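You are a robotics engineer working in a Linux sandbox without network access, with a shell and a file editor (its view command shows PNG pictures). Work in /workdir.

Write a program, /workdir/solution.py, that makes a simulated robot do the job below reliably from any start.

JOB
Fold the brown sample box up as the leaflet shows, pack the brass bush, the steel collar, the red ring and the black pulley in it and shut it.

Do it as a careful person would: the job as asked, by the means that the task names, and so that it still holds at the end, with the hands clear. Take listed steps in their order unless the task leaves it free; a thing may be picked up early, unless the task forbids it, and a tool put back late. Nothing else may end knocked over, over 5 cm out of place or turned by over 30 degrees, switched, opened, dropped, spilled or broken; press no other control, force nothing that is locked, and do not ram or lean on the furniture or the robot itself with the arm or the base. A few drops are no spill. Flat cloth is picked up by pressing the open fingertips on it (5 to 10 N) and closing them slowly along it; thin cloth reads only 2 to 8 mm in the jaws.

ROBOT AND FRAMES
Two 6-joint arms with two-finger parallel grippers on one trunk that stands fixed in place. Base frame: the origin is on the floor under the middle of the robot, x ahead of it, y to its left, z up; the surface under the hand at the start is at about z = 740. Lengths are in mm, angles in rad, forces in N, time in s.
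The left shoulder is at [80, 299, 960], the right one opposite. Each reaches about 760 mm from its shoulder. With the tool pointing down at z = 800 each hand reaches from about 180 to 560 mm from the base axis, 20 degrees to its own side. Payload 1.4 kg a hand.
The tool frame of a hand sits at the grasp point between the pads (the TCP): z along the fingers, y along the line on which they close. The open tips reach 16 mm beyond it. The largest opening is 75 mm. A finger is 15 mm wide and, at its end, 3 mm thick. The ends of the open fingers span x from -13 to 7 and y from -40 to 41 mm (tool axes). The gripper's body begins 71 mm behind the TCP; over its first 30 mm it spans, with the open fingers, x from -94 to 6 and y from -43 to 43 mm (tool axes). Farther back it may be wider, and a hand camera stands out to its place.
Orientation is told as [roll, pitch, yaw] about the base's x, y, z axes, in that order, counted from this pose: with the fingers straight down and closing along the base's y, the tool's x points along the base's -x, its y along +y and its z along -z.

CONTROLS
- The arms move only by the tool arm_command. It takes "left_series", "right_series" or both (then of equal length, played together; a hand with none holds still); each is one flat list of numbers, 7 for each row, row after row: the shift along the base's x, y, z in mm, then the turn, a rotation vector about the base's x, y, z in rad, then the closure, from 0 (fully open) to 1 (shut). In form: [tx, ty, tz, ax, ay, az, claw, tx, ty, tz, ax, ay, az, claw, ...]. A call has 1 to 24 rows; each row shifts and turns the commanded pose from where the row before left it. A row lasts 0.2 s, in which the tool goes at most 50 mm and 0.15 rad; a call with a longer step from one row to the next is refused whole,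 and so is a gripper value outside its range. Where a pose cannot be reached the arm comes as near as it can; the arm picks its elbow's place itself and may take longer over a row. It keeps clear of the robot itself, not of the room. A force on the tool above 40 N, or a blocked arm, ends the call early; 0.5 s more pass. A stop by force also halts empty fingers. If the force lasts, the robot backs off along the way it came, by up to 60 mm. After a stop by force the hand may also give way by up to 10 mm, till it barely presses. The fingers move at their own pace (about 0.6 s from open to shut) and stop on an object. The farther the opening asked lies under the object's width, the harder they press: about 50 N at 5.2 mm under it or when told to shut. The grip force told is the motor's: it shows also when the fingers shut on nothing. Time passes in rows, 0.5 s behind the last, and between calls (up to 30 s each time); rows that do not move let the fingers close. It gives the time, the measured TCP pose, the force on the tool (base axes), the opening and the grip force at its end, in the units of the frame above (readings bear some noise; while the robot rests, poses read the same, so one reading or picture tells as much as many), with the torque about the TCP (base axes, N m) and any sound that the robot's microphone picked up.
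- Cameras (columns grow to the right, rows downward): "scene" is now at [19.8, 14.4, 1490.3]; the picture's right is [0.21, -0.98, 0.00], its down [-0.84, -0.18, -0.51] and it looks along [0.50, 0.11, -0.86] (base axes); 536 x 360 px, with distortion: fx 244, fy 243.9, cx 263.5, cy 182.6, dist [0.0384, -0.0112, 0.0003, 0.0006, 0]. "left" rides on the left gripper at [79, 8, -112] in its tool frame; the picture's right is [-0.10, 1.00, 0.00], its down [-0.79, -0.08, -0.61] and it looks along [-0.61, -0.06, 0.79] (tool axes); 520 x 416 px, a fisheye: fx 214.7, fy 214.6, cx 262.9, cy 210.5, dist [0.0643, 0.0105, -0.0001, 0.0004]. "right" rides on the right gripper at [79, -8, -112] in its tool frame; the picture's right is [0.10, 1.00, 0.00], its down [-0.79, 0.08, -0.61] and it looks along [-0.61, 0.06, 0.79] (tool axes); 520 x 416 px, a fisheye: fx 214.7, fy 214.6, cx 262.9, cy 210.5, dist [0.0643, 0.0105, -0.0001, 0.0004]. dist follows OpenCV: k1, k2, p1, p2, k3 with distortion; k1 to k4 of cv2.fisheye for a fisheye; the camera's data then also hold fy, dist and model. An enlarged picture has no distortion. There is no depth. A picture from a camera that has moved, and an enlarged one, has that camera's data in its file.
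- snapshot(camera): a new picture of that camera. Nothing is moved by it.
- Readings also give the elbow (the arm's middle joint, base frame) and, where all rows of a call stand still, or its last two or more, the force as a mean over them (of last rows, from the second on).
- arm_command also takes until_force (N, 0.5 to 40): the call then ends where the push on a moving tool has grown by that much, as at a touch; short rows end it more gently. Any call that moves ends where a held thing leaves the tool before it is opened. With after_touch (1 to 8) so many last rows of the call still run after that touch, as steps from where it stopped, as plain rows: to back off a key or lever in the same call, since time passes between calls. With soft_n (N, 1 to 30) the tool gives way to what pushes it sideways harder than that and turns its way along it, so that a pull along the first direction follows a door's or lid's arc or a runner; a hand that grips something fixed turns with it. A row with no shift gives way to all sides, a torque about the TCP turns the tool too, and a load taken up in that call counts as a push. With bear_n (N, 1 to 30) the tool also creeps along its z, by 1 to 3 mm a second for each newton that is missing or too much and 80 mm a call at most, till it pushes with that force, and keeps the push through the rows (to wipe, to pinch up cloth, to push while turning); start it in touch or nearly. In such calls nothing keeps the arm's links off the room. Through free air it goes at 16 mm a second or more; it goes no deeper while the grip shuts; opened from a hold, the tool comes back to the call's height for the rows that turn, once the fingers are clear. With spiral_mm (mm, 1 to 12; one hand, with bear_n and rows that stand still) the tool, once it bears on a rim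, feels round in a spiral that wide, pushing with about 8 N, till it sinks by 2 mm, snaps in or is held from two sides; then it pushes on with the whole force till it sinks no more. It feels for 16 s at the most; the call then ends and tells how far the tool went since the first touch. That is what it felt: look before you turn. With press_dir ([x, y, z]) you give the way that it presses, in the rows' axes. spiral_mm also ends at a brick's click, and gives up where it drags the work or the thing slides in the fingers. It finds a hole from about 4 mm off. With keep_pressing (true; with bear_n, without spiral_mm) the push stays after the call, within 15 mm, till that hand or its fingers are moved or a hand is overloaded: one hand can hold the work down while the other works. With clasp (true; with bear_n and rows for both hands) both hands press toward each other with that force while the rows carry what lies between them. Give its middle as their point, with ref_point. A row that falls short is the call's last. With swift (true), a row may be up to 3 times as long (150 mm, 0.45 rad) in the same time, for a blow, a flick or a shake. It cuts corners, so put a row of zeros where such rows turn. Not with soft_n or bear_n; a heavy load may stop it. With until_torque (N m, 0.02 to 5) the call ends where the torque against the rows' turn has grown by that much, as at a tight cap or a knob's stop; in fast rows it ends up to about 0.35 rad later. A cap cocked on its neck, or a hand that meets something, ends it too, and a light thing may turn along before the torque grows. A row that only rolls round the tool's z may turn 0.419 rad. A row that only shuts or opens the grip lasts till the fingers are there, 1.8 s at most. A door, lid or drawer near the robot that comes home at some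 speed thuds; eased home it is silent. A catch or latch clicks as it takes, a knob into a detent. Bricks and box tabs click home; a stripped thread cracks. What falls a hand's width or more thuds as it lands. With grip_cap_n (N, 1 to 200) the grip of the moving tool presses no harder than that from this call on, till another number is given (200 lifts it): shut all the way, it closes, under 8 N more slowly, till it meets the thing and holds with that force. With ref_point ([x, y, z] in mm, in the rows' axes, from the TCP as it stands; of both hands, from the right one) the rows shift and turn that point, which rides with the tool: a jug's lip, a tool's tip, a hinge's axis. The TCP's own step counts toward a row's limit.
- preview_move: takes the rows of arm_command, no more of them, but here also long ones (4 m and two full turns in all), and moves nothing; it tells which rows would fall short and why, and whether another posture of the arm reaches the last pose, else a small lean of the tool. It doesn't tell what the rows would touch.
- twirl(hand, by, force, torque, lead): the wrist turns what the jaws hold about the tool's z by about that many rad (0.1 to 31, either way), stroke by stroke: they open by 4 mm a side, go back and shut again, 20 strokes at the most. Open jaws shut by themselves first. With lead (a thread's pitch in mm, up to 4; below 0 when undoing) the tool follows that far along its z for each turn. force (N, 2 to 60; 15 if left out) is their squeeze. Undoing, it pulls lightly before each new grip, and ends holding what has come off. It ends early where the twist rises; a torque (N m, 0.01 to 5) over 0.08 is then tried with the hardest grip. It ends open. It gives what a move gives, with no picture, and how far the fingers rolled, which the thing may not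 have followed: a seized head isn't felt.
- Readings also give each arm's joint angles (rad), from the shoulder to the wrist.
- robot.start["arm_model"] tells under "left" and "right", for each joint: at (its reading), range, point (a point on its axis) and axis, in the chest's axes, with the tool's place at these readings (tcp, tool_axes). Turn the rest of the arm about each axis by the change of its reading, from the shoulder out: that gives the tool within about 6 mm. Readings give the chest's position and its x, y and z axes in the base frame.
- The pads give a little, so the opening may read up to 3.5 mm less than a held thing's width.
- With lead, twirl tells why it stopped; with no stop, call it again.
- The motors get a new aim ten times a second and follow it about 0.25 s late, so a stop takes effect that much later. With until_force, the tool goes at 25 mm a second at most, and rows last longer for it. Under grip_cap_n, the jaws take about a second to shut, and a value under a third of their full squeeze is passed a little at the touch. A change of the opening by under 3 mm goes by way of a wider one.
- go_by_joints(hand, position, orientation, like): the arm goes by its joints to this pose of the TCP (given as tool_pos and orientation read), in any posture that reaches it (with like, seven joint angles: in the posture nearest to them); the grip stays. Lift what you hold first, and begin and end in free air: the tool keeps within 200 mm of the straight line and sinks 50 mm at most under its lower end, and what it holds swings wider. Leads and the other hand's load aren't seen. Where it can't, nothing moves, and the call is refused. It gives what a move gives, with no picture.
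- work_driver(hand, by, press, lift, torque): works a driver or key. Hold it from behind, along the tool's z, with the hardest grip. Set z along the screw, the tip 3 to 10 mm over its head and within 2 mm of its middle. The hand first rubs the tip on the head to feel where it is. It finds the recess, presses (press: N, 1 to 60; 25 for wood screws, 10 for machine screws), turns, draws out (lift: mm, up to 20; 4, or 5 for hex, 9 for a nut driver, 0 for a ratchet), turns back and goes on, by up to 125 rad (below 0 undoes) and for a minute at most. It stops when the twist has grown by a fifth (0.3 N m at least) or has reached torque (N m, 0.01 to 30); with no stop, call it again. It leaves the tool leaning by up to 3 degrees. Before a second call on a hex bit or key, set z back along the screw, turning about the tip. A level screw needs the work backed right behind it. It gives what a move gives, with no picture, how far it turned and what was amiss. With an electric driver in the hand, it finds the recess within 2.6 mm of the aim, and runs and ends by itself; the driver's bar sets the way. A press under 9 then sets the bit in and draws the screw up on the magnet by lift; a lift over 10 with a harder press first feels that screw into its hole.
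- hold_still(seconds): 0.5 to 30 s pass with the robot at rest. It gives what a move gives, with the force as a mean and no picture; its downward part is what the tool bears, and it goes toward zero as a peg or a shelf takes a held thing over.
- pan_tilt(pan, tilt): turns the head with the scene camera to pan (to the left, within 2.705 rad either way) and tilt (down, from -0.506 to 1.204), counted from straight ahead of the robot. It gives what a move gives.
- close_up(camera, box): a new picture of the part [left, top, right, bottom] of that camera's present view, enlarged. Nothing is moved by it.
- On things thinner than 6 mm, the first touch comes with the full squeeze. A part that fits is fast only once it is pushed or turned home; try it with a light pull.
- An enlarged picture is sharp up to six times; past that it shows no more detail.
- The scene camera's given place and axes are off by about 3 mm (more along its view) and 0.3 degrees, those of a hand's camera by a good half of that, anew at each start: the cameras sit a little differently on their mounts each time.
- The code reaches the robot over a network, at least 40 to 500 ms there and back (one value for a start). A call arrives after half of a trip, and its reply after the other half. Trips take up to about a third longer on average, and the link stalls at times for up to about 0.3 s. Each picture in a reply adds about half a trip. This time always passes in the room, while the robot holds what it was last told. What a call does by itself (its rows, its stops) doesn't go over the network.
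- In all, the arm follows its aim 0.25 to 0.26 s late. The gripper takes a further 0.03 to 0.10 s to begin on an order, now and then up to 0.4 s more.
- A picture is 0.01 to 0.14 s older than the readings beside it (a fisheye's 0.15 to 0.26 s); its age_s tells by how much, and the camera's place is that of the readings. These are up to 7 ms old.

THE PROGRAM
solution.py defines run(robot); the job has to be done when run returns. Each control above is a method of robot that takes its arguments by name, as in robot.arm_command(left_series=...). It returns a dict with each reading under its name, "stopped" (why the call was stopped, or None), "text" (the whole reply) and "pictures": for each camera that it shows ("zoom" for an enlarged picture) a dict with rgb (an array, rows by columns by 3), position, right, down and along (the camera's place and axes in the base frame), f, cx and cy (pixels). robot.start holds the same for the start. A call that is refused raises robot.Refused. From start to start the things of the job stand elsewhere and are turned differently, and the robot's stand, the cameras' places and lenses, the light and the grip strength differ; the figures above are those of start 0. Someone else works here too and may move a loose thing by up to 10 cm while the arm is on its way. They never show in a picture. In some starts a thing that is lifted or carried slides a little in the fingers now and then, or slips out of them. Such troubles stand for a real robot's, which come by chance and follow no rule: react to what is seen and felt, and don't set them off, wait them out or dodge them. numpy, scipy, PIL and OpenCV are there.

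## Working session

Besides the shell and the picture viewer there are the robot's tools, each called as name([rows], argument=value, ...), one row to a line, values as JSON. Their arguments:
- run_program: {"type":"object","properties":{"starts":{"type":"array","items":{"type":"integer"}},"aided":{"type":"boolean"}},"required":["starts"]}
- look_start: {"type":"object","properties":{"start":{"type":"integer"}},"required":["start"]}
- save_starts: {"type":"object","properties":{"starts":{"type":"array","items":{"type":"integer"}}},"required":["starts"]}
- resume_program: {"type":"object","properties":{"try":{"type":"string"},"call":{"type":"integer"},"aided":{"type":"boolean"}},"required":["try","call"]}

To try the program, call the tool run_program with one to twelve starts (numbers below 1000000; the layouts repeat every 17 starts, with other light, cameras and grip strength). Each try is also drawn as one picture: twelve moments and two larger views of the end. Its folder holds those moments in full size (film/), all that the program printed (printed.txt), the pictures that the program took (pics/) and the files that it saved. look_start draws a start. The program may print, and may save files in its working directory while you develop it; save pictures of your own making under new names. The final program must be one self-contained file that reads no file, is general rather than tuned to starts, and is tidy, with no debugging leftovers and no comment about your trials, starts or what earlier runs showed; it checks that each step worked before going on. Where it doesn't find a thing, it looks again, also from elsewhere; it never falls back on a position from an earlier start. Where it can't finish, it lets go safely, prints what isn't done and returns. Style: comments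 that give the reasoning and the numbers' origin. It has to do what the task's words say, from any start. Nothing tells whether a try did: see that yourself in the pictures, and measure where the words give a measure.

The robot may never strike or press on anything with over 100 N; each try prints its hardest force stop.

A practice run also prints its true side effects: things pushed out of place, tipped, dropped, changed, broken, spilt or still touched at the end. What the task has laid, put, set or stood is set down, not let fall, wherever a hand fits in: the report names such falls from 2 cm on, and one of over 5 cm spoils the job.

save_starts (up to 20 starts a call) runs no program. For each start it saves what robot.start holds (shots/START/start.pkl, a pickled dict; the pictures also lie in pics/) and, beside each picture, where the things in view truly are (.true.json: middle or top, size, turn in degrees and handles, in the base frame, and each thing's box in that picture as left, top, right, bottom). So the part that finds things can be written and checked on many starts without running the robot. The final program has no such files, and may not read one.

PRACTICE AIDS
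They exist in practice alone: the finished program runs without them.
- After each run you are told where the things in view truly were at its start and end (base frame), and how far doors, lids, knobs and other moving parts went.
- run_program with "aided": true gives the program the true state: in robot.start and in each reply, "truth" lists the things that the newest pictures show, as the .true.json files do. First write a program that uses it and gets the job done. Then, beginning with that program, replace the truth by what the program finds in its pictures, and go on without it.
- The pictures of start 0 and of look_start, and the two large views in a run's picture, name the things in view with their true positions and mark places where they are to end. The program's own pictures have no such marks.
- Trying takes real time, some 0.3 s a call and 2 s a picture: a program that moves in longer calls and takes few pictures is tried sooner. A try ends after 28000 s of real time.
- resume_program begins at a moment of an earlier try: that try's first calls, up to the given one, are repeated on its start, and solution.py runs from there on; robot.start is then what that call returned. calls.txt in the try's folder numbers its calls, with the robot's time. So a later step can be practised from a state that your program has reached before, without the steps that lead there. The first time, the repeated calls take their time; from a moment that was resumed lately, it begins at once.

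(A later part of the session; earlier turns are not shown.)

run_program(starts=[230,233,234,235,236,237,238,239,240,241,242,243], aided=true)

```text
start 230: the program ran to its end; ended at 1295 s after 720 calls; force stops 0; side effects: none; picture: runs/097_start230/film.png
truly, at the start (base frame, mm): brown sample box middle [445.0, 135.0, 741.0], turned 178.0 degrees; brass bush middle [498.0, 405.0, 750.0], turned -80.0 degrees; brown sample box inside top [445.0, 133.0, 743.0], turned 178.0 degrees; steel collar middle [605.0, -277.0, 748.0], turned -62.0 degrees; red ring middle [363.0, -305.0, 749.0], turned 108.0 degrees; black pulley middle [575.0, 349.0, 749.0], turned -104.0 degrees; brown sample box right lid wing middle [334.0, -62.0, 741.0], turned to 0.0 degrees (shut 90.0, open 0.0); brown sample box right back ear middle [327.0, 38.0, 741.0], turned to 0.0 degrees (shut 90.0, open 0.0); brown sample box right side middle [329.0, 138.0, 741.0], turned to 0.0 degrees (shut 90.0, open 0.0); brown sample box lid middle [440.0, -61.0, 741.0], turned to 0.0 degrees (shut 90.0, open 0.0); brown sample box right front ear middle [332.0, 240.0, 741.0], turned to -0.0 degrees (shut 90.0, open 0.0); brown sample box lid flap middle [437.0, -152.0, 741.0], turned to 0.0 degrees (shut 90.0, open 0.0); brown sample box back wall middle [442.0, 34.0, 741.0], turned to -0.0 degrees (shut 90.0, open 0.0); brown sample box front wall middle [448.0, 235.0, 741.0], turned to -0.0 degrees (shut 90.0, open 0.0); brown sample box wall top middle [448.0, 263.0, 741.0], turned to -0.0 degrees (shut 90.0, open 0.0); brown sample box inner wall middle [449.0, 290.0, 741.0], turned to 0.0 degrees (shut 90.0, open 0.0)
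truly, at the end (base frame, mm): brown sample box inside top [387.0, 13.0, 743.0], turned 180.0 degrees; brown sample box wall top middle [388.0, 89.0, 790.0], turned to 79.4 degrees (shut 90.0, open 0.0); brown sample box front wall middle [388.0, 92.0, 766.0], turned to 89.5 degrees (shut 90.0, open 0.0); brown sample box inner wall middle [388.0, 85.0, 767.0], turned to 99.6 degrees (shut 90.0, open 0.0); brown sample box back wall middle [387.0, -61.0, 766.0], turned to 90.5 degrees (shut 90.0, open 0.0); brown sample box right side middle [296.0, 16.0, 766.0], turned to 89.5 degrees (shut 90.0, open 0.0); brown sample box right lid wing middle [300.0, 13.0, 768.0], turned to 87.8 degrees (shut 90.0, open 0.0); brown sample box lid middle [387.0, 11.0, 786.0], turned to 92.1 degrees (shut 90.0, open 0.0); brown sample box left side middle [479.0, 15.0, 766.0], turned to 89.5 degrees (shut 90.0, open 0.0)
truly, parts that move: brown sample box right lid wing turns from 90 (shut) to 0 (open) degrees: 0 at the start, 0 to 137.4 on the way, 87.8 at the end; brown sample box right back ear turns from 90 (shut) to 0 (open) degrees: 0 at the start, -6.7 to 135.2 on the way, 90.9 at the end; brown sample box right side turns from 90 (shut) to 0 (open) degrees: 0 at the start, 0 to 139.3 on the way, 89.5 at the end; brown sample box lid turns from 90 (shut) to 0 (open) degrees: 0 at the start, -1.9 to 92.1 on the way, 92.1 at the end; brown sample box right front ear turns from 90 (shut) to 0 (open) degrees: -0 at the start, -6.7 to 137.5 on the way, 89.6 at the end; brown sample box lid flap turns from 90 (shut) to 0 (open) degrees: 0 at the start, 0 to 139.1 on the way, 88.2 at the end; brown sample box back wall turns from 90 (shut) to 0 (open) degrees: -0 at the start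, -1.8 to 90.5 on the way, 90.5 at the end; brown sample box front wall turns from 90 (shut) to 0 (open) degrees: -0 at the start, -0.3 to 92.7 on the way, 89.5 at the end
The box is folded, packed and shut.

start 233: the program ran to its end; ended at 1152 s after 712 calls; force stops 1, the hardest at 40 N; side effects: none; picture: runs/097_start233/film.png
truly, at the start (base frame, mm): brown sample box middle [492.0, 115.0, 741.0], turned 167.0 degrees; brass bush middle [693.0, 298.0, 750.0], turned 97.0 degrees; brown sample box inside top [492.0, 113.0, 743.0], turned 167.0 degrees; steel collar middle [492.0, -300.0, 748.0], turned 174.0 degrees; red ring middle [340.0, -250.0, 749.0], turned -98.0 degrees; black pulley middle [354.0, 354.0, 749.0], turned -39.0 degrees; brown sample box right lid wing middle [344.0, -55.0, 741.0], turned to 0.0 degrees (shut 90.0, open 0.0); brown sample box right front ear middle [403.0, 241.0, 741.0], turned to -0.0 degrees (shut 90.0, open 0.0); brown sample box right side middle [380.0, 142.0, 741.0], turned to 0.0 degrees (shut 90.0, open 0.0); brown sample box lid flap middle [426.0, -164.0, 741.0], turned to 0.0 degrees (shut 90.0, open 0.0); brown sample box lid middle [447.0, -76.0, 741.0], turned to 0.0 degrees (shut 90.0, open 0.0); brown sample box right back ear middle [357.0, 44.0, 741.0], turned to 0.0 degrees (shut 90.0, open 0.0); brown sample box back wall middle [469.0, 17.0, 741.0], turned to -0.0 degrees (shut 90.0, open 0.0); brown sample box front wall middle [515.0, 213.0, 741.0], turned to -0.0 degrees (shut 90.0, open 0.0); brown sample box wall top middle [522.0, 240.0, 741.0], turned to -0.0 degrees (shut 90.0, open 0.0); brown sample box inner wall middle [528.0, 266.0, 741.0], turned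 to 0.0 degrees (shut 90.0, open 0.0)
truly, at the end (base frame, mm): brown sample box inside top [396.0, 4.0, 743.0], turned 178.0 degrees; brown sample box wall top middle [399.0, 79.0, 790.0], turned to 79.4 degrees (shut 90.0, open 0.0); brown sample box front wall middle [399.0, 82.0, 766.0], turned to 89.5 degrees (shut 90.0, open 0.0); brown sample box inner wall middle [399.0, 75.0, 767.0], turned to 99.6 degrees (shut 90.0, open 0.0); brown sample box back wall middle [393.0, -71.0, 766.0], turned to 90.5 degrees (shut 90.0, open 0.0); brown sample box right side middle [305.0, 9.0, 766.0], turned to 89.5 degrees (shut 90.0, open 0.0); brown sample box right lid wing middle [308.0, 6.0, 768.0], turned to 87.8 degrees (shut 90.0, open 0.0); brown sample box lid middle [396.0, 1.0, 786.0], turned to 92.1 degrees (shut 90.0, open 0.0); brown sample box left side middle [488.0, 2.0, 766.0], turned to 89.5 degrees (shut 90.0, open 0.0)
truly, parts that move: brown sample box right lid wing turns from 90 (shut) to 0 (open) degrees: 0 at the start, 0 to 140.4 on the way, 87.8 at the end; brown sample box right front ear turns from 90 (shut) to 0 (open) degrees: -0 at the start, -4.4 to 137 on the way, 89.6 at the end; brown sample box right side turns from 90 (shut) to 0 (open) degrees: 0 at the start, 0 to 137.7 on the way, 89.5 at the end; brown sample box lid flap turns from 90 (shut) to 0 (open) degrees: 0 at the start, 0 to 140.4 on the way, 88.2 at the end; brown sample box lid turns from 90 (shut) to 0 (open) degrees: 0 at the start, -1.7 to 92.1 on the way, 92.1 at the end; brown sample box right back ear turns from 90 (shut) to 0 (open) degrees: 0 at the start, -4.6 to 138 on the way, 91.1 at the end; brown sample box back wall turns from 90 (shut) to 0 (open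) degrees: -0 at the start, -1.2 to 90.5 on the way, 90.5 at the end; brown sample box front wall turns from 90 (shut) to 0 (open) degrees: -0 at the start, -0.3 to 93.3 on the way, 89.5 at the end
The box is folded, packed and shut.

start 234: the program ran to its end; ended at 1321 s after 631 calls; force stops 0; side effects: none; picture: runs/097_start234/film.png
truly, at the start (base frame, mm): brown sample box middle [436.0, 118.0, 741.0], turned 173.0 degrees; brass bush middle [571.0, 396.0, 750.0], turned -47.0 degrees; brown sample box inside top [435.0, 117.0, 743.0], turned 173.0 degrees; steel collar middle [401.0, -210.0, 748.0], turned 13.0 degrees; red ring middle [431.0, -289.0, 749.0], turned 101.0 degrees; black pulley middle [316.0, 464.0, 749.0], turned -133.0 degrees; brown sample box right lid wing middle [308.0, -68.0, 741.0], turned to 0.0 degrees (shut 90.0, open 0.0); brown sample box right back ear middle [309.0, 32.0, 741.0], turned to 0.0 degrees (shut 90.0, open 0.0); brown sample box lid middle [413.0, -77.0, 741.0], turned to 0.0 degrees (shut 90.0, open 0.0); brown sample box back wall middle [424.0, 18.0, 741.0], turned to -0.0 degrees (shut 90.0, open 0.0); brown sample box right front ear middle [333.0, 233.0, 741.0], turned to -0.0 degrees (shut 90.0, open 0.0); brown sample box lid flap middle [403.0, -167.0, 741.0], turned to 0.0 degrees (shut 90.0, open 0.0); brown sample box right side middle [321.0, 132.0, 741.0], turned to 0.0 degrees (shut 90.0, open 0.0); brown sample box wall top middle [450.0, 246.0, 741.0], turned to -0.0 degrees (shut 90.0, open 0.0); brown sample box front wall middle [447.0, 218.0, 741.0], turned to -0.0 degrees (shut 90.0, open 0.0); brown sample box inner wall middle [453.0, 272.0, 741.0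], turned to 0.0 degrees (shut 90.0, open 0.0)
truly, at the end (base frame, mm): brown sample box inside top [386.0, 8.0, 743.0], turned 177.0 degrees; brown sample box wall top middle [391.0, 83.0, 790.0], turned to 79.5 degrees (shut 90.0, open 0.0); brown sample box front wall middle [391.0, 86.0, 766.0], turned to 89.5 degrees (shut 90.0, open 0.0); brown sample box inner wall middle [391.0, 79.0, 767.0], turned to 99.5 degrees (shut 90.0, open 0.0); brown sample box back wall middle [382.0, -67.0, 766.0], turned to 90.5 degrees (shut 90.0, open 0.0); brown sample box right side middle [295.0, 15.0, 766.0], turned to 89.5 degrees (shut 90.0, open 0.0); brown sample box right lid wing middle [299.0, 12.0, 768.0], turned to 87.8 degrees (shut 90.0, open 0.0); brown sample box lid middle [386.0, 5.0, 786.0], turned to 92.2 degrees (shut 90.0, open 0.0); brown sample box left side middle [478.0, 4.0, 766.0], turned to 89.5 degrees (shut 90.0, open 0.0)
truly, parts that move: brown sample box right lid wing turns from 90 (shut) to 0 (open) degrees: 0 at the start, 0 to 139.8 on the way, 87.8 at the end; brown sample box right back ear turns from 90 (shut) to 0 (open) degrees: 0 at the start, -4.2 to 137 on the way, 90 at the end; brown sample box lid turns from 90 (shut) to 0 (open) degrees: 0 at the start, -1.9 to 92.2 on the way, 92.2 at the end; brown sample box back wall turns from 90 (shut) to 0 (open) degrees: -0 at the start, -0.9 to 90.5 on the way, 90.5 at the end; brown sample box right front ear turns from 90 (shut) to 0 (open) degrees: -0 at the start, -4.1 to 137.2 on the way, 89.6 at the end; brown sample box lid flap turns from 90 (shut) to 0 (open) degrees: 0 at the start, -0.1 to 138.6 on the way, 88.2 at the end; brown sample box right side turns from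 90 (shut) to 0 (open) degrees: 0 at the start, 0 to 137.4 on the way, 89.5 at the end; brown sample box wall top turns from 90 (shut) to 0 (open) degrees: -0 at the start, -0.2 to 97.3 on the way, 79.5 at the end
The box is folded, packed and shut.

start 235: the program ran to its end; ended at 1217 s after 634 calls; force stops 0; side effects: none; picture: runs/097_start235/film.png
truly, at the start (base frame, mm): brown sample box middle [423.0, 72.0, 741.0], turned -178.0 degrees; brass bush middle [537.0, 364.0, 750.0], turned 80.0 degrees; brown sample box inside top [423.0, 71.0, 743.0], turned -178.0 degrees; steel collar middle [529.0, -229.0, 748.0], turned -144.0 degrees; red ring middle [476.0, -354.0, 749.0], turned 84.0 degrees; black pulley middle [382.0, 372.0, 749.0], turned -6.0 degrees; brown sample box inner wall middle [416.0, 227.0, 741.0], turned to 0.0 degrees (shut 90.0, open 0.0); brown sample box wall top middle [418.0, 200.0, 741.0], turned to -0.0 degrees (shut 90.0, open 0.0); brown sample box front wall middle [419.0, 173.0, 741.0], turned to -0.0 degrees (shut 90.0, open 0.0); brown sample box right front ear middle [303.0, 170.0, 741.0], turned to -0.0 degrees (shut 90.0, open 0.0); brown sample box left front ear middle [534.0, 179.0, 741.0], turned to -0.0 degrees (shut 90.0, open 0.0); brown sample box right side middle [307.0, 68.0, 741.0], turned to 0.0 degrees (shut 90.0, open 0.0); brown sample box left side middle [538.0, 77.0, 741.0], turned to 0.0 degrees (shut 90.0, open 0.0); brown sample box back wall middle [427.0, -28.0, 741.0], turned to -0.0 degrees (shut 90.0, open 0.0); brown sample box right back ear middle [311.0, -32.0, 741.0], turned to 0.0 degrees (shut 90.0, open 0.0); brown sample box lid flap middle [434.0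, -215.0, 741.0], turned to 0.0 degrees (shut 90.0, open 0.0)
truly, at the end (base frame, mm): brown sample box inside top [405.0, 3.0, 743.0], turned 179.0 degrees; brown sample box wall top middle [407.0, 78.0, 790.0], turned to 78.8 degrees (shut 90.0, open 0.0); brown sample box front wall middle [407.0, 81.0, 766.0], turned to 89.5 degrees (shut 90.0, open 0.0); brown sample box inner wall middle [407.0, 74.0, 767.0], turned to 100.2 degrees (shut 90.0, open 0.0); brown sample box back wall middle [403.0, -72.0, 766.0], turned to 90.5 degrees (shut 90.0, open 0.0); brown sample box right side middle [314.0, 7.0, 766.0], turned to 89.5 degrees (shut 90.0, open 0.0); brown sample box right lid wing middle [318.0, 4.0, 768.0], turned to 87.8 degrees (shut 90.0, open 0.0); brown sample box lid middle [405.0, 0.0, 786.0], turned to 92.2 degrees (shut 90.0, open 0.0); brown sample box left side middle [497.0, 2.0, 766.0], turned to 89.5 degrees (shut 90.0, open 0.0); box leaflet middle [683.0, 68.0, 873.0], turned -93.0 degrees
truly, parts that move: brown sample box inner wall turns from 90 (shut) to 0 (open) degrees: 0 at the start, -1.5 to 110.6 on the way, 100.2 at the end; brown sample box wall top turns from 90 (shut) to 0 (open) degrees: -0 at the start, -0.1 to 97.4 on the way, 78.8 at the end; brown sample box front wall turns from 90 (shut) to 0 (open) degrees: -0 at the start, -0.8 to 90.3 on the way, 89.5 at the end; brown sample box right front ear turns from 90 (shut) to 0 (open) degrees: -0 at the start, -4.5 to 137.4 on the way, 89.6 at the end; brown sample box left front ear turns from 90 (shut) to 0 (open) degrees: -0 at the start, -5.8 to 132.8 on the way, 89.6 at the end; brown sample box right side turns from 90 (shut) to 0 (open) degrees: 0 at the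 start, 0 to 137.7 on the way, 89.5 at the end; brown sample box left side turns from 90 (shut) to 0 (open) degrees: 0 at the start, 0 to 138.6 on the way, 89.5 at the end; brown sample box back wall turns from 90 (shut) to 0 (open) degrees: -0 at the start, -1.5 to 90.5 on the way, 90.5 at the end
The box is folded, packed and shut.

start 236: the program ran to its end; ended at 1141 s after 686 calls; force stops 0; side effects: none; picture: runs/097_start236/film.png
truly, at the start (base frame, mm): brown sample box middle [485.0, 173.0, 741.0], turned -175.0 degrees; brass bush middle [681.0, 447.0, 750.0], turned -39.0 degrees; brown sample box inside top [485.0, 171.0, 743.0], turned -175.0 degrees; steel collar middle [643.0, -302.0, 748.0], turned -54.0 degrees; red ring middle [458.0, -229.0, 749.0], turned -38.0 degrees; black pulley middle [592.0, 480.0, 749.0], turned 89.0 degrees; brown sample box right lid wing middle [399.0, -35.0, 741.0], turned to 0.0 degrees (shut 90.0, open 0.0); brown sample box right back ear middle [379.0, 62.0, 741.0], turned to 0.0 degrees (shut 90.0, open 0.0); brown sample box right side middle [370.0, 162.0, 741.0], turned to 0.0 degrees (shut 90.0, open 0.0); brown sample box lid middle [503.0, -23.0, 741.0], turned to 0.0 degrees (shut 90.0, open 0.0); brown sample box back wall middle [494.0, 72.0, 741.0], turned to -0.0 degrees (shut 90.0, open 0.0); brown sample box lid flap middle [511.0, -113.0, 741.0], turned to 0.0 degrees (shut 90.0, open 0.0); brown sample box right front ear middle [361.0, 264.0, 741.0], turned to -0.0 degrees (shut 90.0, open 0.0); brown sample box left lid wing middle [608.0, -16.0, 741.0], turned to 0.0 degrees (shut 90.0, open 0.0); brown sample box left back ear middle [609.0, 84.0, 741.0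], turned to 0.0 degrees (shut 90.0, open 0.0); brown sample box inner wall middle [471.0, 327.0, 741.0], turned to 0.0 degrees (shut 90.0, open 0.0)
truly, at the end (base frame, mm): brown sample box inside top [395.0, 13.0, 743.0], turned 179.0 degrees; brown sample box wall top middle [397.0, 88.0, 790.0], turned to 79.4 degrees (shut 90.0, open 0.0); brown sample box front wall middle [397.0, 92.0, 766.0], turned to 89.5 degrees (shut 90.0, open 0.0); brown sample box inner wall middle [397.0, 84.0, 767.0], turned to 99.6 degrees (shut 90.0, open 0.0); brown sample box back wall middle [394.0, -62.0, 766.0], turned to 90.5 degrees (shut 90.0, open 0.0); brown sample box right side middle [304.0, 17.0, 766.0], turned to 89.5 degrees (shut 90.0, open 0.0); brown sample box right lid wing middle [308.0, 14.0, 768.0], turned to 87.8 degrees (shut 90.0, open 0.0); brown sample box lid middle [395.0, 10.0, 786.0], turned to 92.2 degrees (shut 90.0, open 0.0); brown sample box left side middle [487.0, 13.0, 766.0], turned to 89.5 degrees (shut 90.0, open 0.0)
truly, parts that move: brown sample box right lid wing turns from 90 (shut) to 0 (open) degrees: 0 at the start, 0 to 139.4 on the way, 87.8 at the end; brown sample box right back ear turns from 90 (shut) to 0 (open) degrees: 0 at the start, -4.4 to 135.5 on the way, 90 at the end; brown sample box right side turns from 90 (shut) to 0 (open) degrees: 0 at the start, -0.1 to 137.5 on the way, 89.5 at the end; brown sample box lid turns from 90 (shut) to 0 (open) degrees: 0 at the start, -1.7 to 92.2 on the way, 92.2 at the end; brown sample box back wall turns from 90 (shut) to 0 (open) degrees: -0 at the start, -1.3 to 90.5 on the way, 90.5 at the end; brown sample box lid flap turns from 90 (shut) to 0 (open) degrees: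 0 at the start, 0 to 138.5 on the way, 88.1 at the end; brown sample box right front ear turns from 90 (shut) to 0 (open) degrees: -0 at the start, -4.2 to 137.7 on the way, 89.6 at the end; brown sample box left lid wing turns from 90 (shut) to 0 (open) degrees: 0 at the start, 0 to 139.3 on the way, 87.8 at the end
The box is folded, packed and shut.

start 237: the program ran to its end; ended at 1120 s after 642 calls; force stops 1, the hardest at 40 N; side effects: none; picture: runs/097_start237/film.png
truly, at the start (base frame, mm): brown sample box middle [337.0, 34.0, 741.0], turned 156.0 degrees; brass bush middle [426.0, 267.0, 750.0], turned -120.0 degrees; brown sample box inside top [336.0, 32.0, 743.0], turned 156.0 degrees; steel collar middle [414.0, -435.0, 748.0], turned 108.0 degrees; red ring middle [373.0, -348.0, 749.0], turned 89.0 degrees; black pulley middle [232.0, 271.0, 749.0], turned -57.0 degrees; brown sample box front wall middle [378.0, 126.0, 741.0], turned to -0.0 degrees (shut 90.0, open 0.0); brown sample box right side middle [231.0, 81.0, 741.0], turned to 0.0 degrees (shut 90.0, open 0.0); brown sample box wall top middle [389.0, 151.0, 741.0], turned to -0.0 degrees (shut 90.0, open 0.0); brown sample box right front ear middle [273.0, 174.0, 741.0], turned to -0.0 degrees (shut 90.0, open 0.0); brown sample box lid middle [257.0, -146.0, 741.0], turned to 0.0 degrees (shut 90.0, open 0.0); brown sample box inner wall middle [400.0, 175.0, 741.0], turned to 0.0 degrees (shut 90.0, open 0.0); brown sample box back wall middle [296.0, -58.0, 741.0], turned to -0.0 degrees (shut 90.0, open 0.0); brown sample box left lid wing middle [352.0, -191.0, 741.0], turned to 0.0 degrees (shut 90.0, open 0.0); brown sample box left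 back ear middle [401.0, -105.0, 741.0], turned to 0.0 degrees (shut 90.0, open 0.0); brown sample box left side middle [442.0, -13.0, 741.0], turned to 0.0 degrees (shut 90.0, open 0.0)
truly, at the end (base frame, mm): brown sample box inside top [400.0, 15.0, 743.0], turned 175.0 degrees; brown sample box wall top middle [406.0, 90.0, 790.0], turned to 79.4 degrees (shut 90.0, open 0.0); brown sample box front wall middle [406.0, 94.0, 766.0], turned to 89.5 degrees (shut 90.0, open 0.0); brown sample box inner wall middle [406.0, 87.0, 767.0], turned to 99.6 degrees (shut 90.0, open 0.0); brown sample box back wall middle [394.0, -59.0, 766.0], turned to 90.3 degrees (shut 90.0, open 0.0); brown sample box right side middle [309.0, 25.0, 766.0], turned to 89.5 degrees (shut 90.0, open 0.0); brown sample box right lid wing middle [312.0, 22.0, 768.0], turned to 87.8 degrees (shut 90.0, open 0.0); brown sample box lid middle [400.0, 12.0, 786.0], turned to 92.3 degrees (shut 90.0, open 0.0); brown sample box left side middle [491.0, 10.0, 766.0], turned to 89.5 degrees (shut 90.0, open 0.0)
truly, parts that move: brown sample box front wall turns from 90 (shut) to 0 (open) degrees: -0 at the start, -0.3 to 91.8 on the way, 89.5 at the end; brown sample box right side turns from 90 (shut) to 0 (open) degrees: 0 at the start, 0 to 137.9 on the way, 89.5 at the end; brown sample box wall top turns from 90 (shut) to 0 (open) degrees: -0 at the start, -0.1 to 97.4 on the way, 79.4 at the end; brown sample box right front ear turns from 90 (shut) to 0 (open) degrees: -0 at the start, -4.8 to 138.6 on the way, 89.6 at the end; brown sample box lid turns from 90 (shut) to 0 (open) degrees: 0 at the start, -1.9 to 92.3 on the way, 92.3 at the end; brown sample box inner wall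 turns from 90 (shut) to 0 (open) degrees: 0 at the start, 0 to 109.5 on the way, 99.6 at the end; brown sample box back wall turns from 90 (shut) to 0 (open) degrees: -0 at the start, -1.2 to 90.5 on the way, 90.3 at the end; brown sample box left lid wing turns from 90 (shut) to 0 (open) degrees: 0 at the start, 0 to 139.1 on the way, 87.8 at the end
The box is folded, packed and shut.

start 238: the program ran to its end; ended at 1105 s after 650 calls; force stops 0; side effects: none; picture: runs/097_start238/film.png
truly, at the start (base frame, mm): brown sample box middle [463.0, 143.0, 741.0], turned 170.0 degrees; brass bush middle [308.0, 501.0, 750.0], turned 49.0 degrees; brown sample box inside top [463.0, 141.0, 743.0], turned 170.0 degrees; steel collar middle [524.0, -161.0, 748.0], turned 71.0 degrees; red ring middle [423.0, -233.0, 749.0], turned 56.0 degrees; black pulley middle [324.0, 431.0, 749.0], turned 2.0 degrees; brown sample box right front ear middle [367.0, 264.0, 741.0], turned to -0.0 degrees (shut 90.0, open 0.0); brown sample box right side middle [349.0, 163.0, 741.0], turned to 0.0 degrees (shut 90.0, open 0.0); brown sample box front wall middle [481.0, 242.0, 741.0], turned to -0.0 degrees (shut 90.0, open 0.0); brown sample box wall top middle [485.0, 269.0, 741.0], turned to -0.0 degrees (shut 90.0, open 0.0); brown sample box right back ear middle [332.0, 64.0, 741.0], turned to 0.0 degrees (shut 90.0, open 0.0); brown sample box inner wall middle [490.0, 296.0, 741.0], turned to 0.0 degrees (shut 90.0, open 0.0); brown sample box back wall middle [446.0, 44.0, 741.0], turned to -0.0 degrees (shut 90.0, open 0.0); brown sample box lid flap middle [413.0, -140.0, 741.0], turned to 0.0 degrees (shut 90.0, open 0.0); brown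 sample box right lid wing middle [325.0, -35.0, 741.0], turned to 0.0 degrees (shut 90.0, open 0.0); brown sample box left front ear middle [595.0, 224.0, 741.0], turned to -0.0 degrees (shut 90.0, open 0.0)
truly, at the end (base frame, mm): brown sample box middle [404.0, 2.0, 741.0], turned 177.0 degrees; brown sample box inside top [404.0, 0.0, 743.0], turned 177.0 degrees; brown sample box wall top middle [408.0, 75.0, 790.0], turned to 79.4 degrees (shut 90.0, open 0.0); brown sample box front wall middle [408.0, 79.0, 766.0], turned to 89.5 degrees (shut 90.0, open 0.0); brown sample box inner wall middle [408.0, 72.0, 767.0], turned to 99.6 degrees (shut 90.0, open 0.0); brown sample box back wall middle [399.0, -74.0, 766.0], turned to 90.5 degrees (shut 90.0, open 0.0); brown sample box right side middle [312.0, 7.0, 766.0], turned to 89.5 degrees (shut 90.0, open 0.0); brown sample box right lid wing middle [316.0, 5.0, 768.0], turned to 87.8 degrees (shut 90.0, open 0.0); brown sample box lid middle [403.0, -3.0, 786.0], turned to 92.2 degrees (shut 90.0, open 0.0); brown sample box left side middle [495.0, -3.0, 766.0], turned to 89.5 degrees (shut 90.0, open 0.0)
truly, parts that move: brown sample box right front ear turns from 90 (shut) to 0 (open) degrees: -0 at the start, -3.7 to 137.1 on the way, 89.6 at the end; brown sample box right side turns from 90 (shut) to 0 (open) degrees: 0 at the start, 0 to 137.2 on the way, 89.5 at the end; brown sample box front wall turns from 90 (shut) to 0 (open) degrees: -0 at the start, -0.3 to 90 on the way, 89.5 at the end; brown sample box wall top turns from 90 (shut) to 0 (open) degrees: -0 at the start, -0.1 to 97.5 on the way, 79.4 at the end; brown sample box right back ear turns from 90 (shut) to 0 (open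) degrees: 0 at the start, -3.9 to 135.6 on the way, 89.9 at the end; brown sample box inner wall turns from 90 (shut) to 0 (open) degrees: 0 at the start, -0.2 to 109.6 on the way, 99.6 at the end; brown sample box back wall turns from 90 (shut) to 0 (open) degrees: -0 at the start, -1.7 to 90.5 on the way, 90.5 at the end; brown sample box lid flap turns from 90 (shut) to 0 (open) degrees: 0 at the start, 0 to 139.5 on the way, 88.1 at the end
The box is folded, packed and shut.

start 239: the program ran to its end; ended at 1151 s after 647 calls; force stops 0; side effects: none; picture: runs/097_start239/film.png
truly, at the start (base frame, mm): brown sample box middle [422.0, 85.0, 741.0], turned 154.0 degrees; brass bush middle [466.0, 335.0, 750.0], turned 19.0 degrees; brown sample box inside top [421.0, 84.0, 743.0], turned 154.0 degrees; steel collar middle [650.0, -270.0, 748.0], turned -135.0 degrees; red ring middle [504.0, -323.0, 749.0], turned 139.0 degrees; black pulley middle [615.0, 423.0, 749.0], turned 102.0 degrees; brown sample box lid middle [337.0, -92.0, 741.0], turned to -0.0 degrees (shut 90.0, open 0.0); brown sample box right lid wing middle [241.0, -49.0, 741.0], turned to 0.0 degrees (shut 90.0, open 0.0); brown sample box back wall middle [378.0, -6.0, 741.0], turned to -0.0 degrees (shut 90.0, open 0.0); brown sample box lid flap middle [298.0, -174.0, 741.0], turned to 0.0 degrees (shut 90.0, open 0.0); brown sample box left lid wing middle [431.0, -140.0, 741.0], turned to 0.0 degrees (shut 90.0, open 0.0); brown sample box right back ear middle [275.0, 45.0, 741.0], turned to 0.0 degrees (shut 90.0, open 0.0); brown sample box left back ear middle [483.0, -55.0, 741.0], turned to 0.0 degrees (shut 90.0, open 0.0); brown sample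 box right side middle [318.0, 135.0, 741.0], turned to 0.0 degrees (shut 90.0, open 0.0); brown sample box left side middle [526.0, 35.0, 741.0], turned to 0.0 degrees (shut 90.0, open 0.0); brown sample box front wall middle [466.0, 176.0, 741.0], turned to -0.0 degrees (shut 90.0, open 0.0)
truly, at the end (base frame, mm): brown sample box wall top middle [402.0, 84.0, 790.0], turned to 79.3 degrees (shut 90.0, open 0.0); brown sample box front wall middle [402.0, 87.0, 766.0], turned to 89.5 degrees (shut 90.0, open 0.0); brown sample box inner wall middle [401.0, 80.0, 767.0], turned to 99.7 degrees (shut 90.0, open 0.0); brown sample box back wall middle [390.0, -66.0, 766.0], turned to 90.5 degrees (shut 90.0, open 0.0); brown sample box right side middle [304.0, 18.0, 766.0], turned to 89.5 degrees (shut 90.0, open 0.0); brown sample box right lid wing middle [308.0, 15.0, 768.0], turned to 87.8 degrees (shut 90.0, open 0.0); brown sample box lid middle [395.0, 6.0, 786.0], turned to 92.1 degrees (shut 90.0, open 0.0); brown sample box left side middle [487.0, 3.0, 766.0], turned to 89.5 degrees (shut 90.0, open 0.0)
truly, parts that move: brown sample box lid turns from 90 (shut) to 0 (open) degrees: -0 at the start, -1.7 to 92.1 on the way, 92.1 at the end; brown sample box right lid wing turns from 90 (shut) to 0 (open) degrees: 0 at the start, 0 to 138.9 on the way, 87.8 at the end; brown sample box back wall turns from 90 (shut) to 0 (open) degrees: -0 at the start, -2.1 to 90.5 on the way, 90.5 at the end; brown sample box lid flap turns from 90 (shut) to 0 (open) degrees: 0 at the start, 0 to 138.9 on the way, 88.2 at the end; brown sample box left lid wing turns from 90 (shut) to 0 (open) degrees: 0 at the start, 0 to 138.8 on the way, 87.8 at the end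; brown sample box right back ear turns from 90 (shut) to 0 (open) degrees: 0 at the start, -5.1 to 136.1 on the way, 90.8 at the end; brown sample box left back ear turns from 90 (shut) to 0 (open) degrees: 0 at the start, -4.3 to 135.9 on the way, 90.8 at the end; brown sample box right side turns from 90 (shut) to 0 (open) degrees: 0 at the start, 0 to 138 on the way, 89.5 at the end
The box is folded, packed and shut.

start 240: the program ran to its end; ended at 1054 s after 652 calls; force stops 0; side effects: none; picture: runs/097_start240/film.png
truly, at the start (base frame, mm): brown sample box middle [332.0, 170.0, 741.0], turned 169.0 degrees; brass bush middle [294.0, 462.0, 750.0], turned -58.0 degrees; brown sample box inside top [332.0, 168.0, 743.0], turned 169.0 degrees; steel collar middle [545.0, -202.0, 748.0], turned 109.0 degrees; red ring middle [296.0, -292.0, 749.0], turned 160.0 degrees; black pulley middle [521.0, 478.0, 749.0], turned -53.0 degrees; brown sample box front wall middle [352.0, 269.0, 741.0], turned to -0.0 degrees (shut 90.0, open 0.0); brown sample box right front ear middle [239.0, 294.0, 741.0], turned to -0.0 degrees (shut 90.0, open 0.0); brown sample box wall top middle [358.0, 296.0, 741.0], turned to -0.0 degrees (shut 90.0, open 0.0); brown sample box inner wall middle [363.0, 322.0, 741.0], turned to 0.0 degrees (shut 90.0, open 0.0); brown sample box right side middle [219.0, 193.0, 741.0], turned to 0.0 degrees (shut 90.0, open 0.0); brown sample box left front ear middle [466.0, 248.0, 741.0], turned to -0.0 degrees (shut 90.0, open 0.0); brown sample box left side middle [446.0, 147.0, 741.0], turned to 0.0 degrees (shut 90.0, open 0.0); brown sample box back wall middle [312.0, 71.0, 741.0], turned to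 -0.0 degrees (shut 90.0, open 0.0); brown sample box right back ear middle [199.0, 95.0, 741.0], turned to 0.0 degrees (shut 90.0, open 0.0); brown sample box left back ear middle [425.0, 49.0, 741.0], turned to 0.0 degrees (shut 90.0, open 0.0)
truly, at the end (base frame, mm): brown sample box wall top middle [410.0, 91.0, 790.0], turned to 79.1 degrees (shut 90.0, open 0.0); brown sample box front wall middle [410.0, 95.0, 766.0], turned to 89.5 degrees (shut 90.0, open 0.0); brown sample box inner wall middle [410.0, 88.0, 767.0], turned to 99.9 degrees (shut 90.0, open 0.0); brown sample box back wall middle [398.0, -58.0, 766.0], turned to 90.4 degrees (shut 90.0, open 0.0); brown sample box right side middle [313.0, 26.0, 766.0], turned to 89.5 degrees (shut 90.0, open 0.0); brown sample box right lid wing middle [316.0, 23.0, 768.0], turned to 87.8 degrees (shut 90.0, open 0.0); brown sample box lid middle [404.0, 13.0, 786.0], turned to 92.2 degrees (shut 90.0, open 0.0); box leaflet middle [640.0, 166.0, 873.0], turned -91.0 degrees; brown sample box left side middle [495.0, 10.0, 766.0], turned to 89.5 degrees (shut 90.0, open 0.0)
truly, parts that move: brown sample box front wall turns from 90 (shut) to 0 (open) degrees: -0 at the start, -1 to 90 on the way, 89.5 at the end; brown sample box right front ear turns from 90 (shut) to 0 (open) degrees: -0 at the start, -5.5 to 137.4 on the way, 89.7 at the end; brown sample box wall top turns from 90 (shut) to 0 (open) degrees: -0 at the start, -0.2 to 97 on the way, 79.1 at the end; brown sample box inner wall turns from 90 (shut) to 0 (open) degrees: 0 at the start, 0 to 109.9 on the way, 99.9 at the end; brown sample box right side turns from 90 (shut) to 0 (open) degrees: 0 at the start, 0 to 138.4 on the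 way, 89.5 at the end; brown sample box left front ear turns from 90 (shut) to 0 (open) degrees: -0 at the start, -5.3 to 138.4 on the way, 89.6 at the end; brown sample box left side turns from 90 (shut) to 0 (open) degrees: 0 at the start, 0 to 138.2 on the way, 89.5 at the end; brown sample box back wall turns from 90 (shut) to 0 (open) degrees: -0 at the start, -1.1 to 90.5 on the way, 90.4 at the end
The box is folded, packed and shut.

start 241: the program ran to its end; ended at 1101 s after 635 calls; force stops 0; side effects: none; picture: runs/097_start241/film.png
truly, at the start (base frame, mm): brown sample box middle [319.0, 78.0, 741.0], turned 155.0 degrees; brass bush middle [469.0, 347.0, 750.0], turned -89.0 degrees; brown sample box inside top [319.0, 76.0, 743.0], turned 155.0 degrees; steel collar middle [480.0, -337.0, 748.0], turned 39.0 degrees; red ring middle [453.0, -105.0, 749.0], turned -9.0 degrees; black pulley middle [241.0, 291.0, 749.0], turned 36.0 degrees; brown sample box wall top middle [374.0, 193.0, 741.0], turned to -0.0 degrees (shut 90.0, open 0.0); brown sample box left lid wing middle [329.0, -148.0, 741.0], turned to 0.0 degrees (shut 90.0, open 0.0); brown sample box inner wall middle [386.0, 218.0, 741.0], turned to -0.0 degrees (shut 90.0, open 0.0); brown sample box front wall middle [362.0, 169.0, 741.0], turned to -0.0 degrees (shut 90.0, open 0.0); brown sample box left back ear middle [381.0, -62.0, 741.0], turned to 0.0 degrees (shut 90.0, open 0.0); brown sample box right front ear middle [259.0, 220.0, 741.0], turned to -0.0 degrees (shut 90.0, open 0.0); brown sample box lid middle [235.0, -100.0, 741.0], turned to -0.0 degrees (shut 90.0, open 0.0); brown sample box back wall middle [276.0, -13.0, 741.0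], turned to -0.0 degrees (shut 90.0, open 0.0); brown sample box right side middle [215.0, 127.0, 741.0], turned to 0.0 degrees (shut 90.0, open 0.0); brown sample box lid flap middle [196.0, -182.0, 741.0], turned to 0.0 degrees (shut 90.0, open 0.0)
truly, at the end (base frame, mm): brown sample box inside top [399.0, 12.0, 743.0], turned 176.0 degrees; brown sample box wall top middle [403.0, 87.0, 790.0], turned to 79.8 degrees (shut 90.0, open 0.0); brown sample box front wall middle [404.0, 90.0, 766.0], turned to 89.5 degrees (shut 90.0, open 0.0); brown sample box inner wall middle [403.0, 83.0, 767.0], turned to 99.2 degrees (shut 90.0, open 0.0); brown sample box back wall middle [394.0, -63.0, 766.0], turned to 90.5 degrees (shut 90.0, open 0.0); brown sample box right side middle [307.0, 20.0, 766.0], turned to 89.6 degrees (shut 90.0, open 0.0); brown sample box right lid wing middle [311.0, 17.0, 768.0], turned to 87.8 degrees (shut 90.0, open 0.0); brown sample box lid middle [398.0, 9.0, 786.0], turned to 92.1 degrees (shut 90.0, open 0.0); brown sample box left side middle [490.0, 8.0, 766.0], turned to 89.6 degrees (shut 90.0, open 0.0)
truly, parts that move: brown sample box wall top turns from 90 (shut) to 0 (open) degrees: -0 at the start, -0.2 to 98.5 on the way, 79.8 at the end; brown sample box left lid wing turns from 90 (shut) to 0 (open) degrees: 0 at the start, 0 to 139.3 on the way, 87.8 at the end; brown sample box inner wall turns from 90 (shut) to 0 (open) degrees: -0 at the start, -0 to 109.7 on the way, 99.2 at the end; brown sample box front wall turns from 90 (shut) to 0 (open) degrees: -0 at the start, -0.2 to 91.8 on the way, 89.5 at the end; brown sample box left back ear turns from 90 (shut) to 0 (open) degrees: 0 at the start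, -6.3 to 136.2 on the way, 91.8 at the end; brown sample box right front ear turns from 90 (shut) to 0 (open) degrees: -0 at the start, -6.1 to 137.3 on the way, 89.6 at the end; brown sample box lid turns from 90 (shut) to 0 (open) degrees: -0 at the start, -1.7 to 92.1 on the way, 92.1 at the end; brown sample box back wall turns from 90 (shut) to 0 (open) degrees: -0 at the start, -1.8 to 90.6 on the way, 90.5 at the end
The box is folded, packed and shut.

start 242: the program ran to its end; ended at 1110 s after 630 calls; force stops 0; side effects: none; picture: runs/097_start242/film.png
truly, at the start (base frame, mm): brown sample box middle [420.0, 141.0, 741.0], turned 160.0 degrees; brass bush middle [537.0, 473.0, 750.0], turned -142.0 degrees; brown sample box inside top [419.0, 139.0, 743.0], turned 160.0 degrees; steel collar middle [467.0, -186.0, 748.0], turned 2.0 degrees; red ring middle [365.0, -230.0, 749.0], turned 121.0 degrees; black pulley middle [430.0, 438.0, 749.0], turned -95.0 degrees; brown sample box right front ear middle [346.0, 276.0, 741.0], turned to -0.0 degrees (shut 90.0, open 0.0); brown sample box right lid wing middle [254.0, -11.0, 741.0], turned to 0.0 degrees (shut 90.0, open 0.0); brown sample box lid middle [354.0, -44.0, 741.0], turned to 0.0 degrees (shut 90.0, open 0.0); brown sample box inner wall middle [472.0, 287.0, 741.0], turned to 0.0 degrees (shut 90.0, open 0.0); brown sample box right back ear middle [277.0, 85.0, 741.0], turned to 0.0 degrees (shut 90.0, open 0.0); brown sample box wall top middle [463.0, 261.0, 741.0], turned to -0.0 degrees (shut 90.0, open 0.0); brown sample box front wall middle [454.0, 236.0, 741.0], turned to -0.0 degrees (shut 90.0, open 0.0); brown sample box back wall middle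 [386.0, 46.0, 741.0], turned to -0.0 degrees (shut 90.0, open 0.0); brown sample box right side middle [311.0, 180.0, 741.0], turned to 0.0 degrees (shut 90.0, open 0.0); brown sample box lid flap middle [323.0, -130.0, 741.0], turned to 0.0 degrees (shut 90.0, open 0.0)
truly, at the end (base frame, mm): brown sample box inside top [387.0, 12.0, 743.0], turned 176.0 degrees; brown sample box wall top middle [392.0, 87.0, 790.0], turned to 79.7 degrees (shut 90.0, open 0.0); brown sample box front wall middle [392.0, 90.0, 766.0], turned to 89.5 degrees (shut 90.0, open 0.0); brown sample box inner wall middle [391.0, 83.0, 767.0], turned to 99.3 degrees (shut 90.0, open 0.0); brown sample box back wall middle [382.0, -63.0, 766.0], turned to 90.5 degrees (shut 90.0, open 0.0); brown sample box right side middle [295.0, 19.0, 766.0], turned to 89.6 degrees (shut 90.0, open 0.0); brown sample box right lid wing middle [299.0, 17.0, 768.0], turned to 87.8 degrees (shut 90.0, open 0.0); brown sample box lid middle [386.0, 9.0, 786.0], turned to 92.1 degrees (shut 90.0, open 0.0); brown sample box left side middle [478.0, 7.0, 766.0], turned to 89.6 degrees (shut 90.0, open 0.0); box leaflet middle [688.0, 137.0, 873.0], turned -89.0 degrees
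truly, parts that move: brown sample box right front ear turns from 90 (shut) to 0 (open) degrees: -0 at the start, -4.5 to 138.2 on the way, 89.8 at the end; brown sample box right lid wing turns from 90 (shut) to 0 (open) degrees: 0 at the start, 0 to 139.9 on the way, 87.8 at the end; brown sample box lid turns from 90 (shut) to 0 (open) degrees: 0 at the start, -1.8 to 92.1 on the way, 92.1 at the end; brown sample box inner wall turns from 90 (shut) to 0 (open) degrees: 0 at the start, 0 to 108 on the way, 99.3 at the end; brown sample box right back ear turns from 90 (shut) to 0 (open) degrees: 0 at the start, -4.7 to 135.6 on the way, 92 at the end; brown sample box wall top turns from 90 (shut) to 0 (open) degrees: -0 at the start, -0.2 to 98.1 on the way, 79.7 at the end; brown sample box front wall turns from 90 (shut) to 0 (open) degrees: -0 at the start, -0.3 to 91.8 on the way, 89.5 at the end; brown sample box back wall turns from 90 (shut) to 0 (open) degrees: -0 at the start, -1.7 to 90.6 on the way, 90.5 at the end
The box is folded, packed and shut.

start 243: the program ran to its end; ended at 1155 s after 676 calls; force stops 0; side effects: none; picture: runs/097_start243/film.png
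truly, at the start (base frame, mm): brown sample box middle [451.0, -155.0, 741.0], turned -14.0 degrees; brass bush middle [575.0, 259.0, 750.0], turned 77.0 degrees; brown sample box inside top [452.0, -153.0, 743.0], turned -14.0 degrees; steel collar middle [345.0, -394.0, 748.0], turned -113.0 degrees; red ring middle [648.0, -283.0, 749.0], turned -94.0 degrees; black pulley middle [490.0, 239.0, 749.0], turned 95.0 degrees; brown sample box left front ear middle [314.0, -227.0, 741.0], turned to -0.0 degrees (shut 90.0, open 0.0); brown sample box left side middle [339.0, -127.0, 741.0], turned to 0.0 degrees (shut 90.0, open 0.0); brown sample box front wall middle [427.0, -253.0, 741.0], turned to -0.0 degrees (shut 90.0, open 0.0); brown sample box wall top middle [420.0, -279.0, 741.0], turned to -0.0 degrees (shut 90.0, open 0.0); brown sample box inner wall middle [414.0, -306.0, 741.0], turned to 0.0 degrees (shut 90.0, open 0.0); brown sample box left lid wing middle [397.0, 64.0, 741.0], turned to 0.0 degrees (shut 90.0, open 0.0); brown sample box left back ear middle [363.0, -30.0, 741.0], turned to 0.0 degrees (shut 90.0, open 0.0); brown sample box right front ear middle [539.0, -282.0, 741.0], turned to -0.0 degrees (shut 90.0, open 0.0); brown sample box back wall middle [476.0, -57.0, 741.0], turned to -0.0 degrees (shut 90.0, open 0.0); brown sample box right side middle [563.0, -183.0, 741.0], turned to 0.0 degrees (shut 90.0, open 0.0)
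truly, at the end (base frame, mm): brown sample box middle [387.0, -9.0, 741.0], turned 2.0 degrees; brown sample box inside top [387.0, -7.0, 743.0], turned 2.0 degrees; brown sample box wall top middle [390.0, -83.0, 790.0], turned to 79.8 degrees (shut 90.0, open 0.0); brown sample box front wall middle [390.0, -86.0, 766.0], turned to 89.5 degrees (shut 90.0, open 0.0); brown sample box inner wall middle [390.0, -79.0, 767.0], turned to 99.2 degrees (shut 90.0, open 0.0); brown sample box left back ear middle [319.0, 61.0, 766.0], turned to 90.0 degrees (shut 90.0, open 0.0); brown sample box back wall middle [384.0, 67.0, 766.0], turned to 90.5 degrees (shut 90.0, open 0.0); brown sample box left side middle [295.0, -13.0, 766.0], turned to 89.5 degrees (shut 90.0, open 0.0); brown sample box left lid wing middle [299.0, -10.0, 768.0], turned to 87.8 degrees (shut 90.0, open 0.0); brown sample box lid middle [387.0, -4.0, 786.0], turned to 92.2 degrees (shut 90.0, open 0.0); brown sample box right side middle [479.0, -5.0, 766.0], turned to 89.5 degrees (shut 90.0, open 0.0)
truly, parts that move: brown sample box left front ear turns from 90 (shut) to 0 (open) degrees: -0 at the start, -5.5 to 136.2 on the way, 89.6 at the end; brown sample box left side turns from 90 (shut) to 0 (open) degrees: 0 at the start, 0 to 138.4 on the way, 89.5 at the end; brown sample box front wall turns from 90 (shut) to 0 (open) degrees: -0 at the start, -0 to 91.4 on the way, 89.5 at the end; brown sample box wall top turns from 90 (shut) to 0 (open) degrees: -0 at the start, -0.2 to 96.8 on the way, 79.8 at the end; brown sample box inner wall turns from 90 (shut) to 0 (open) degrees: 0 at the start, 0 to 107.9 on the way, 99.2 at the end; brown sample box left lid wing turns from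 90 (shut) to 0 (open) degrees: 0 at the start, 0 to 127.8 on the way, 87.8 at the end; brown sample box left back ear turns from 90 (shut) to 0 (open) degrees: 0 at the start, -5.6 to 135.2 on the way, 90 at the end; brown sample box right front ear turns from 90 (shut) to 0 (open) degrees: -0 at the start, -4.9 to 138.4 on the way, 89.6 at the end
The box is folded, packed and shut.
```

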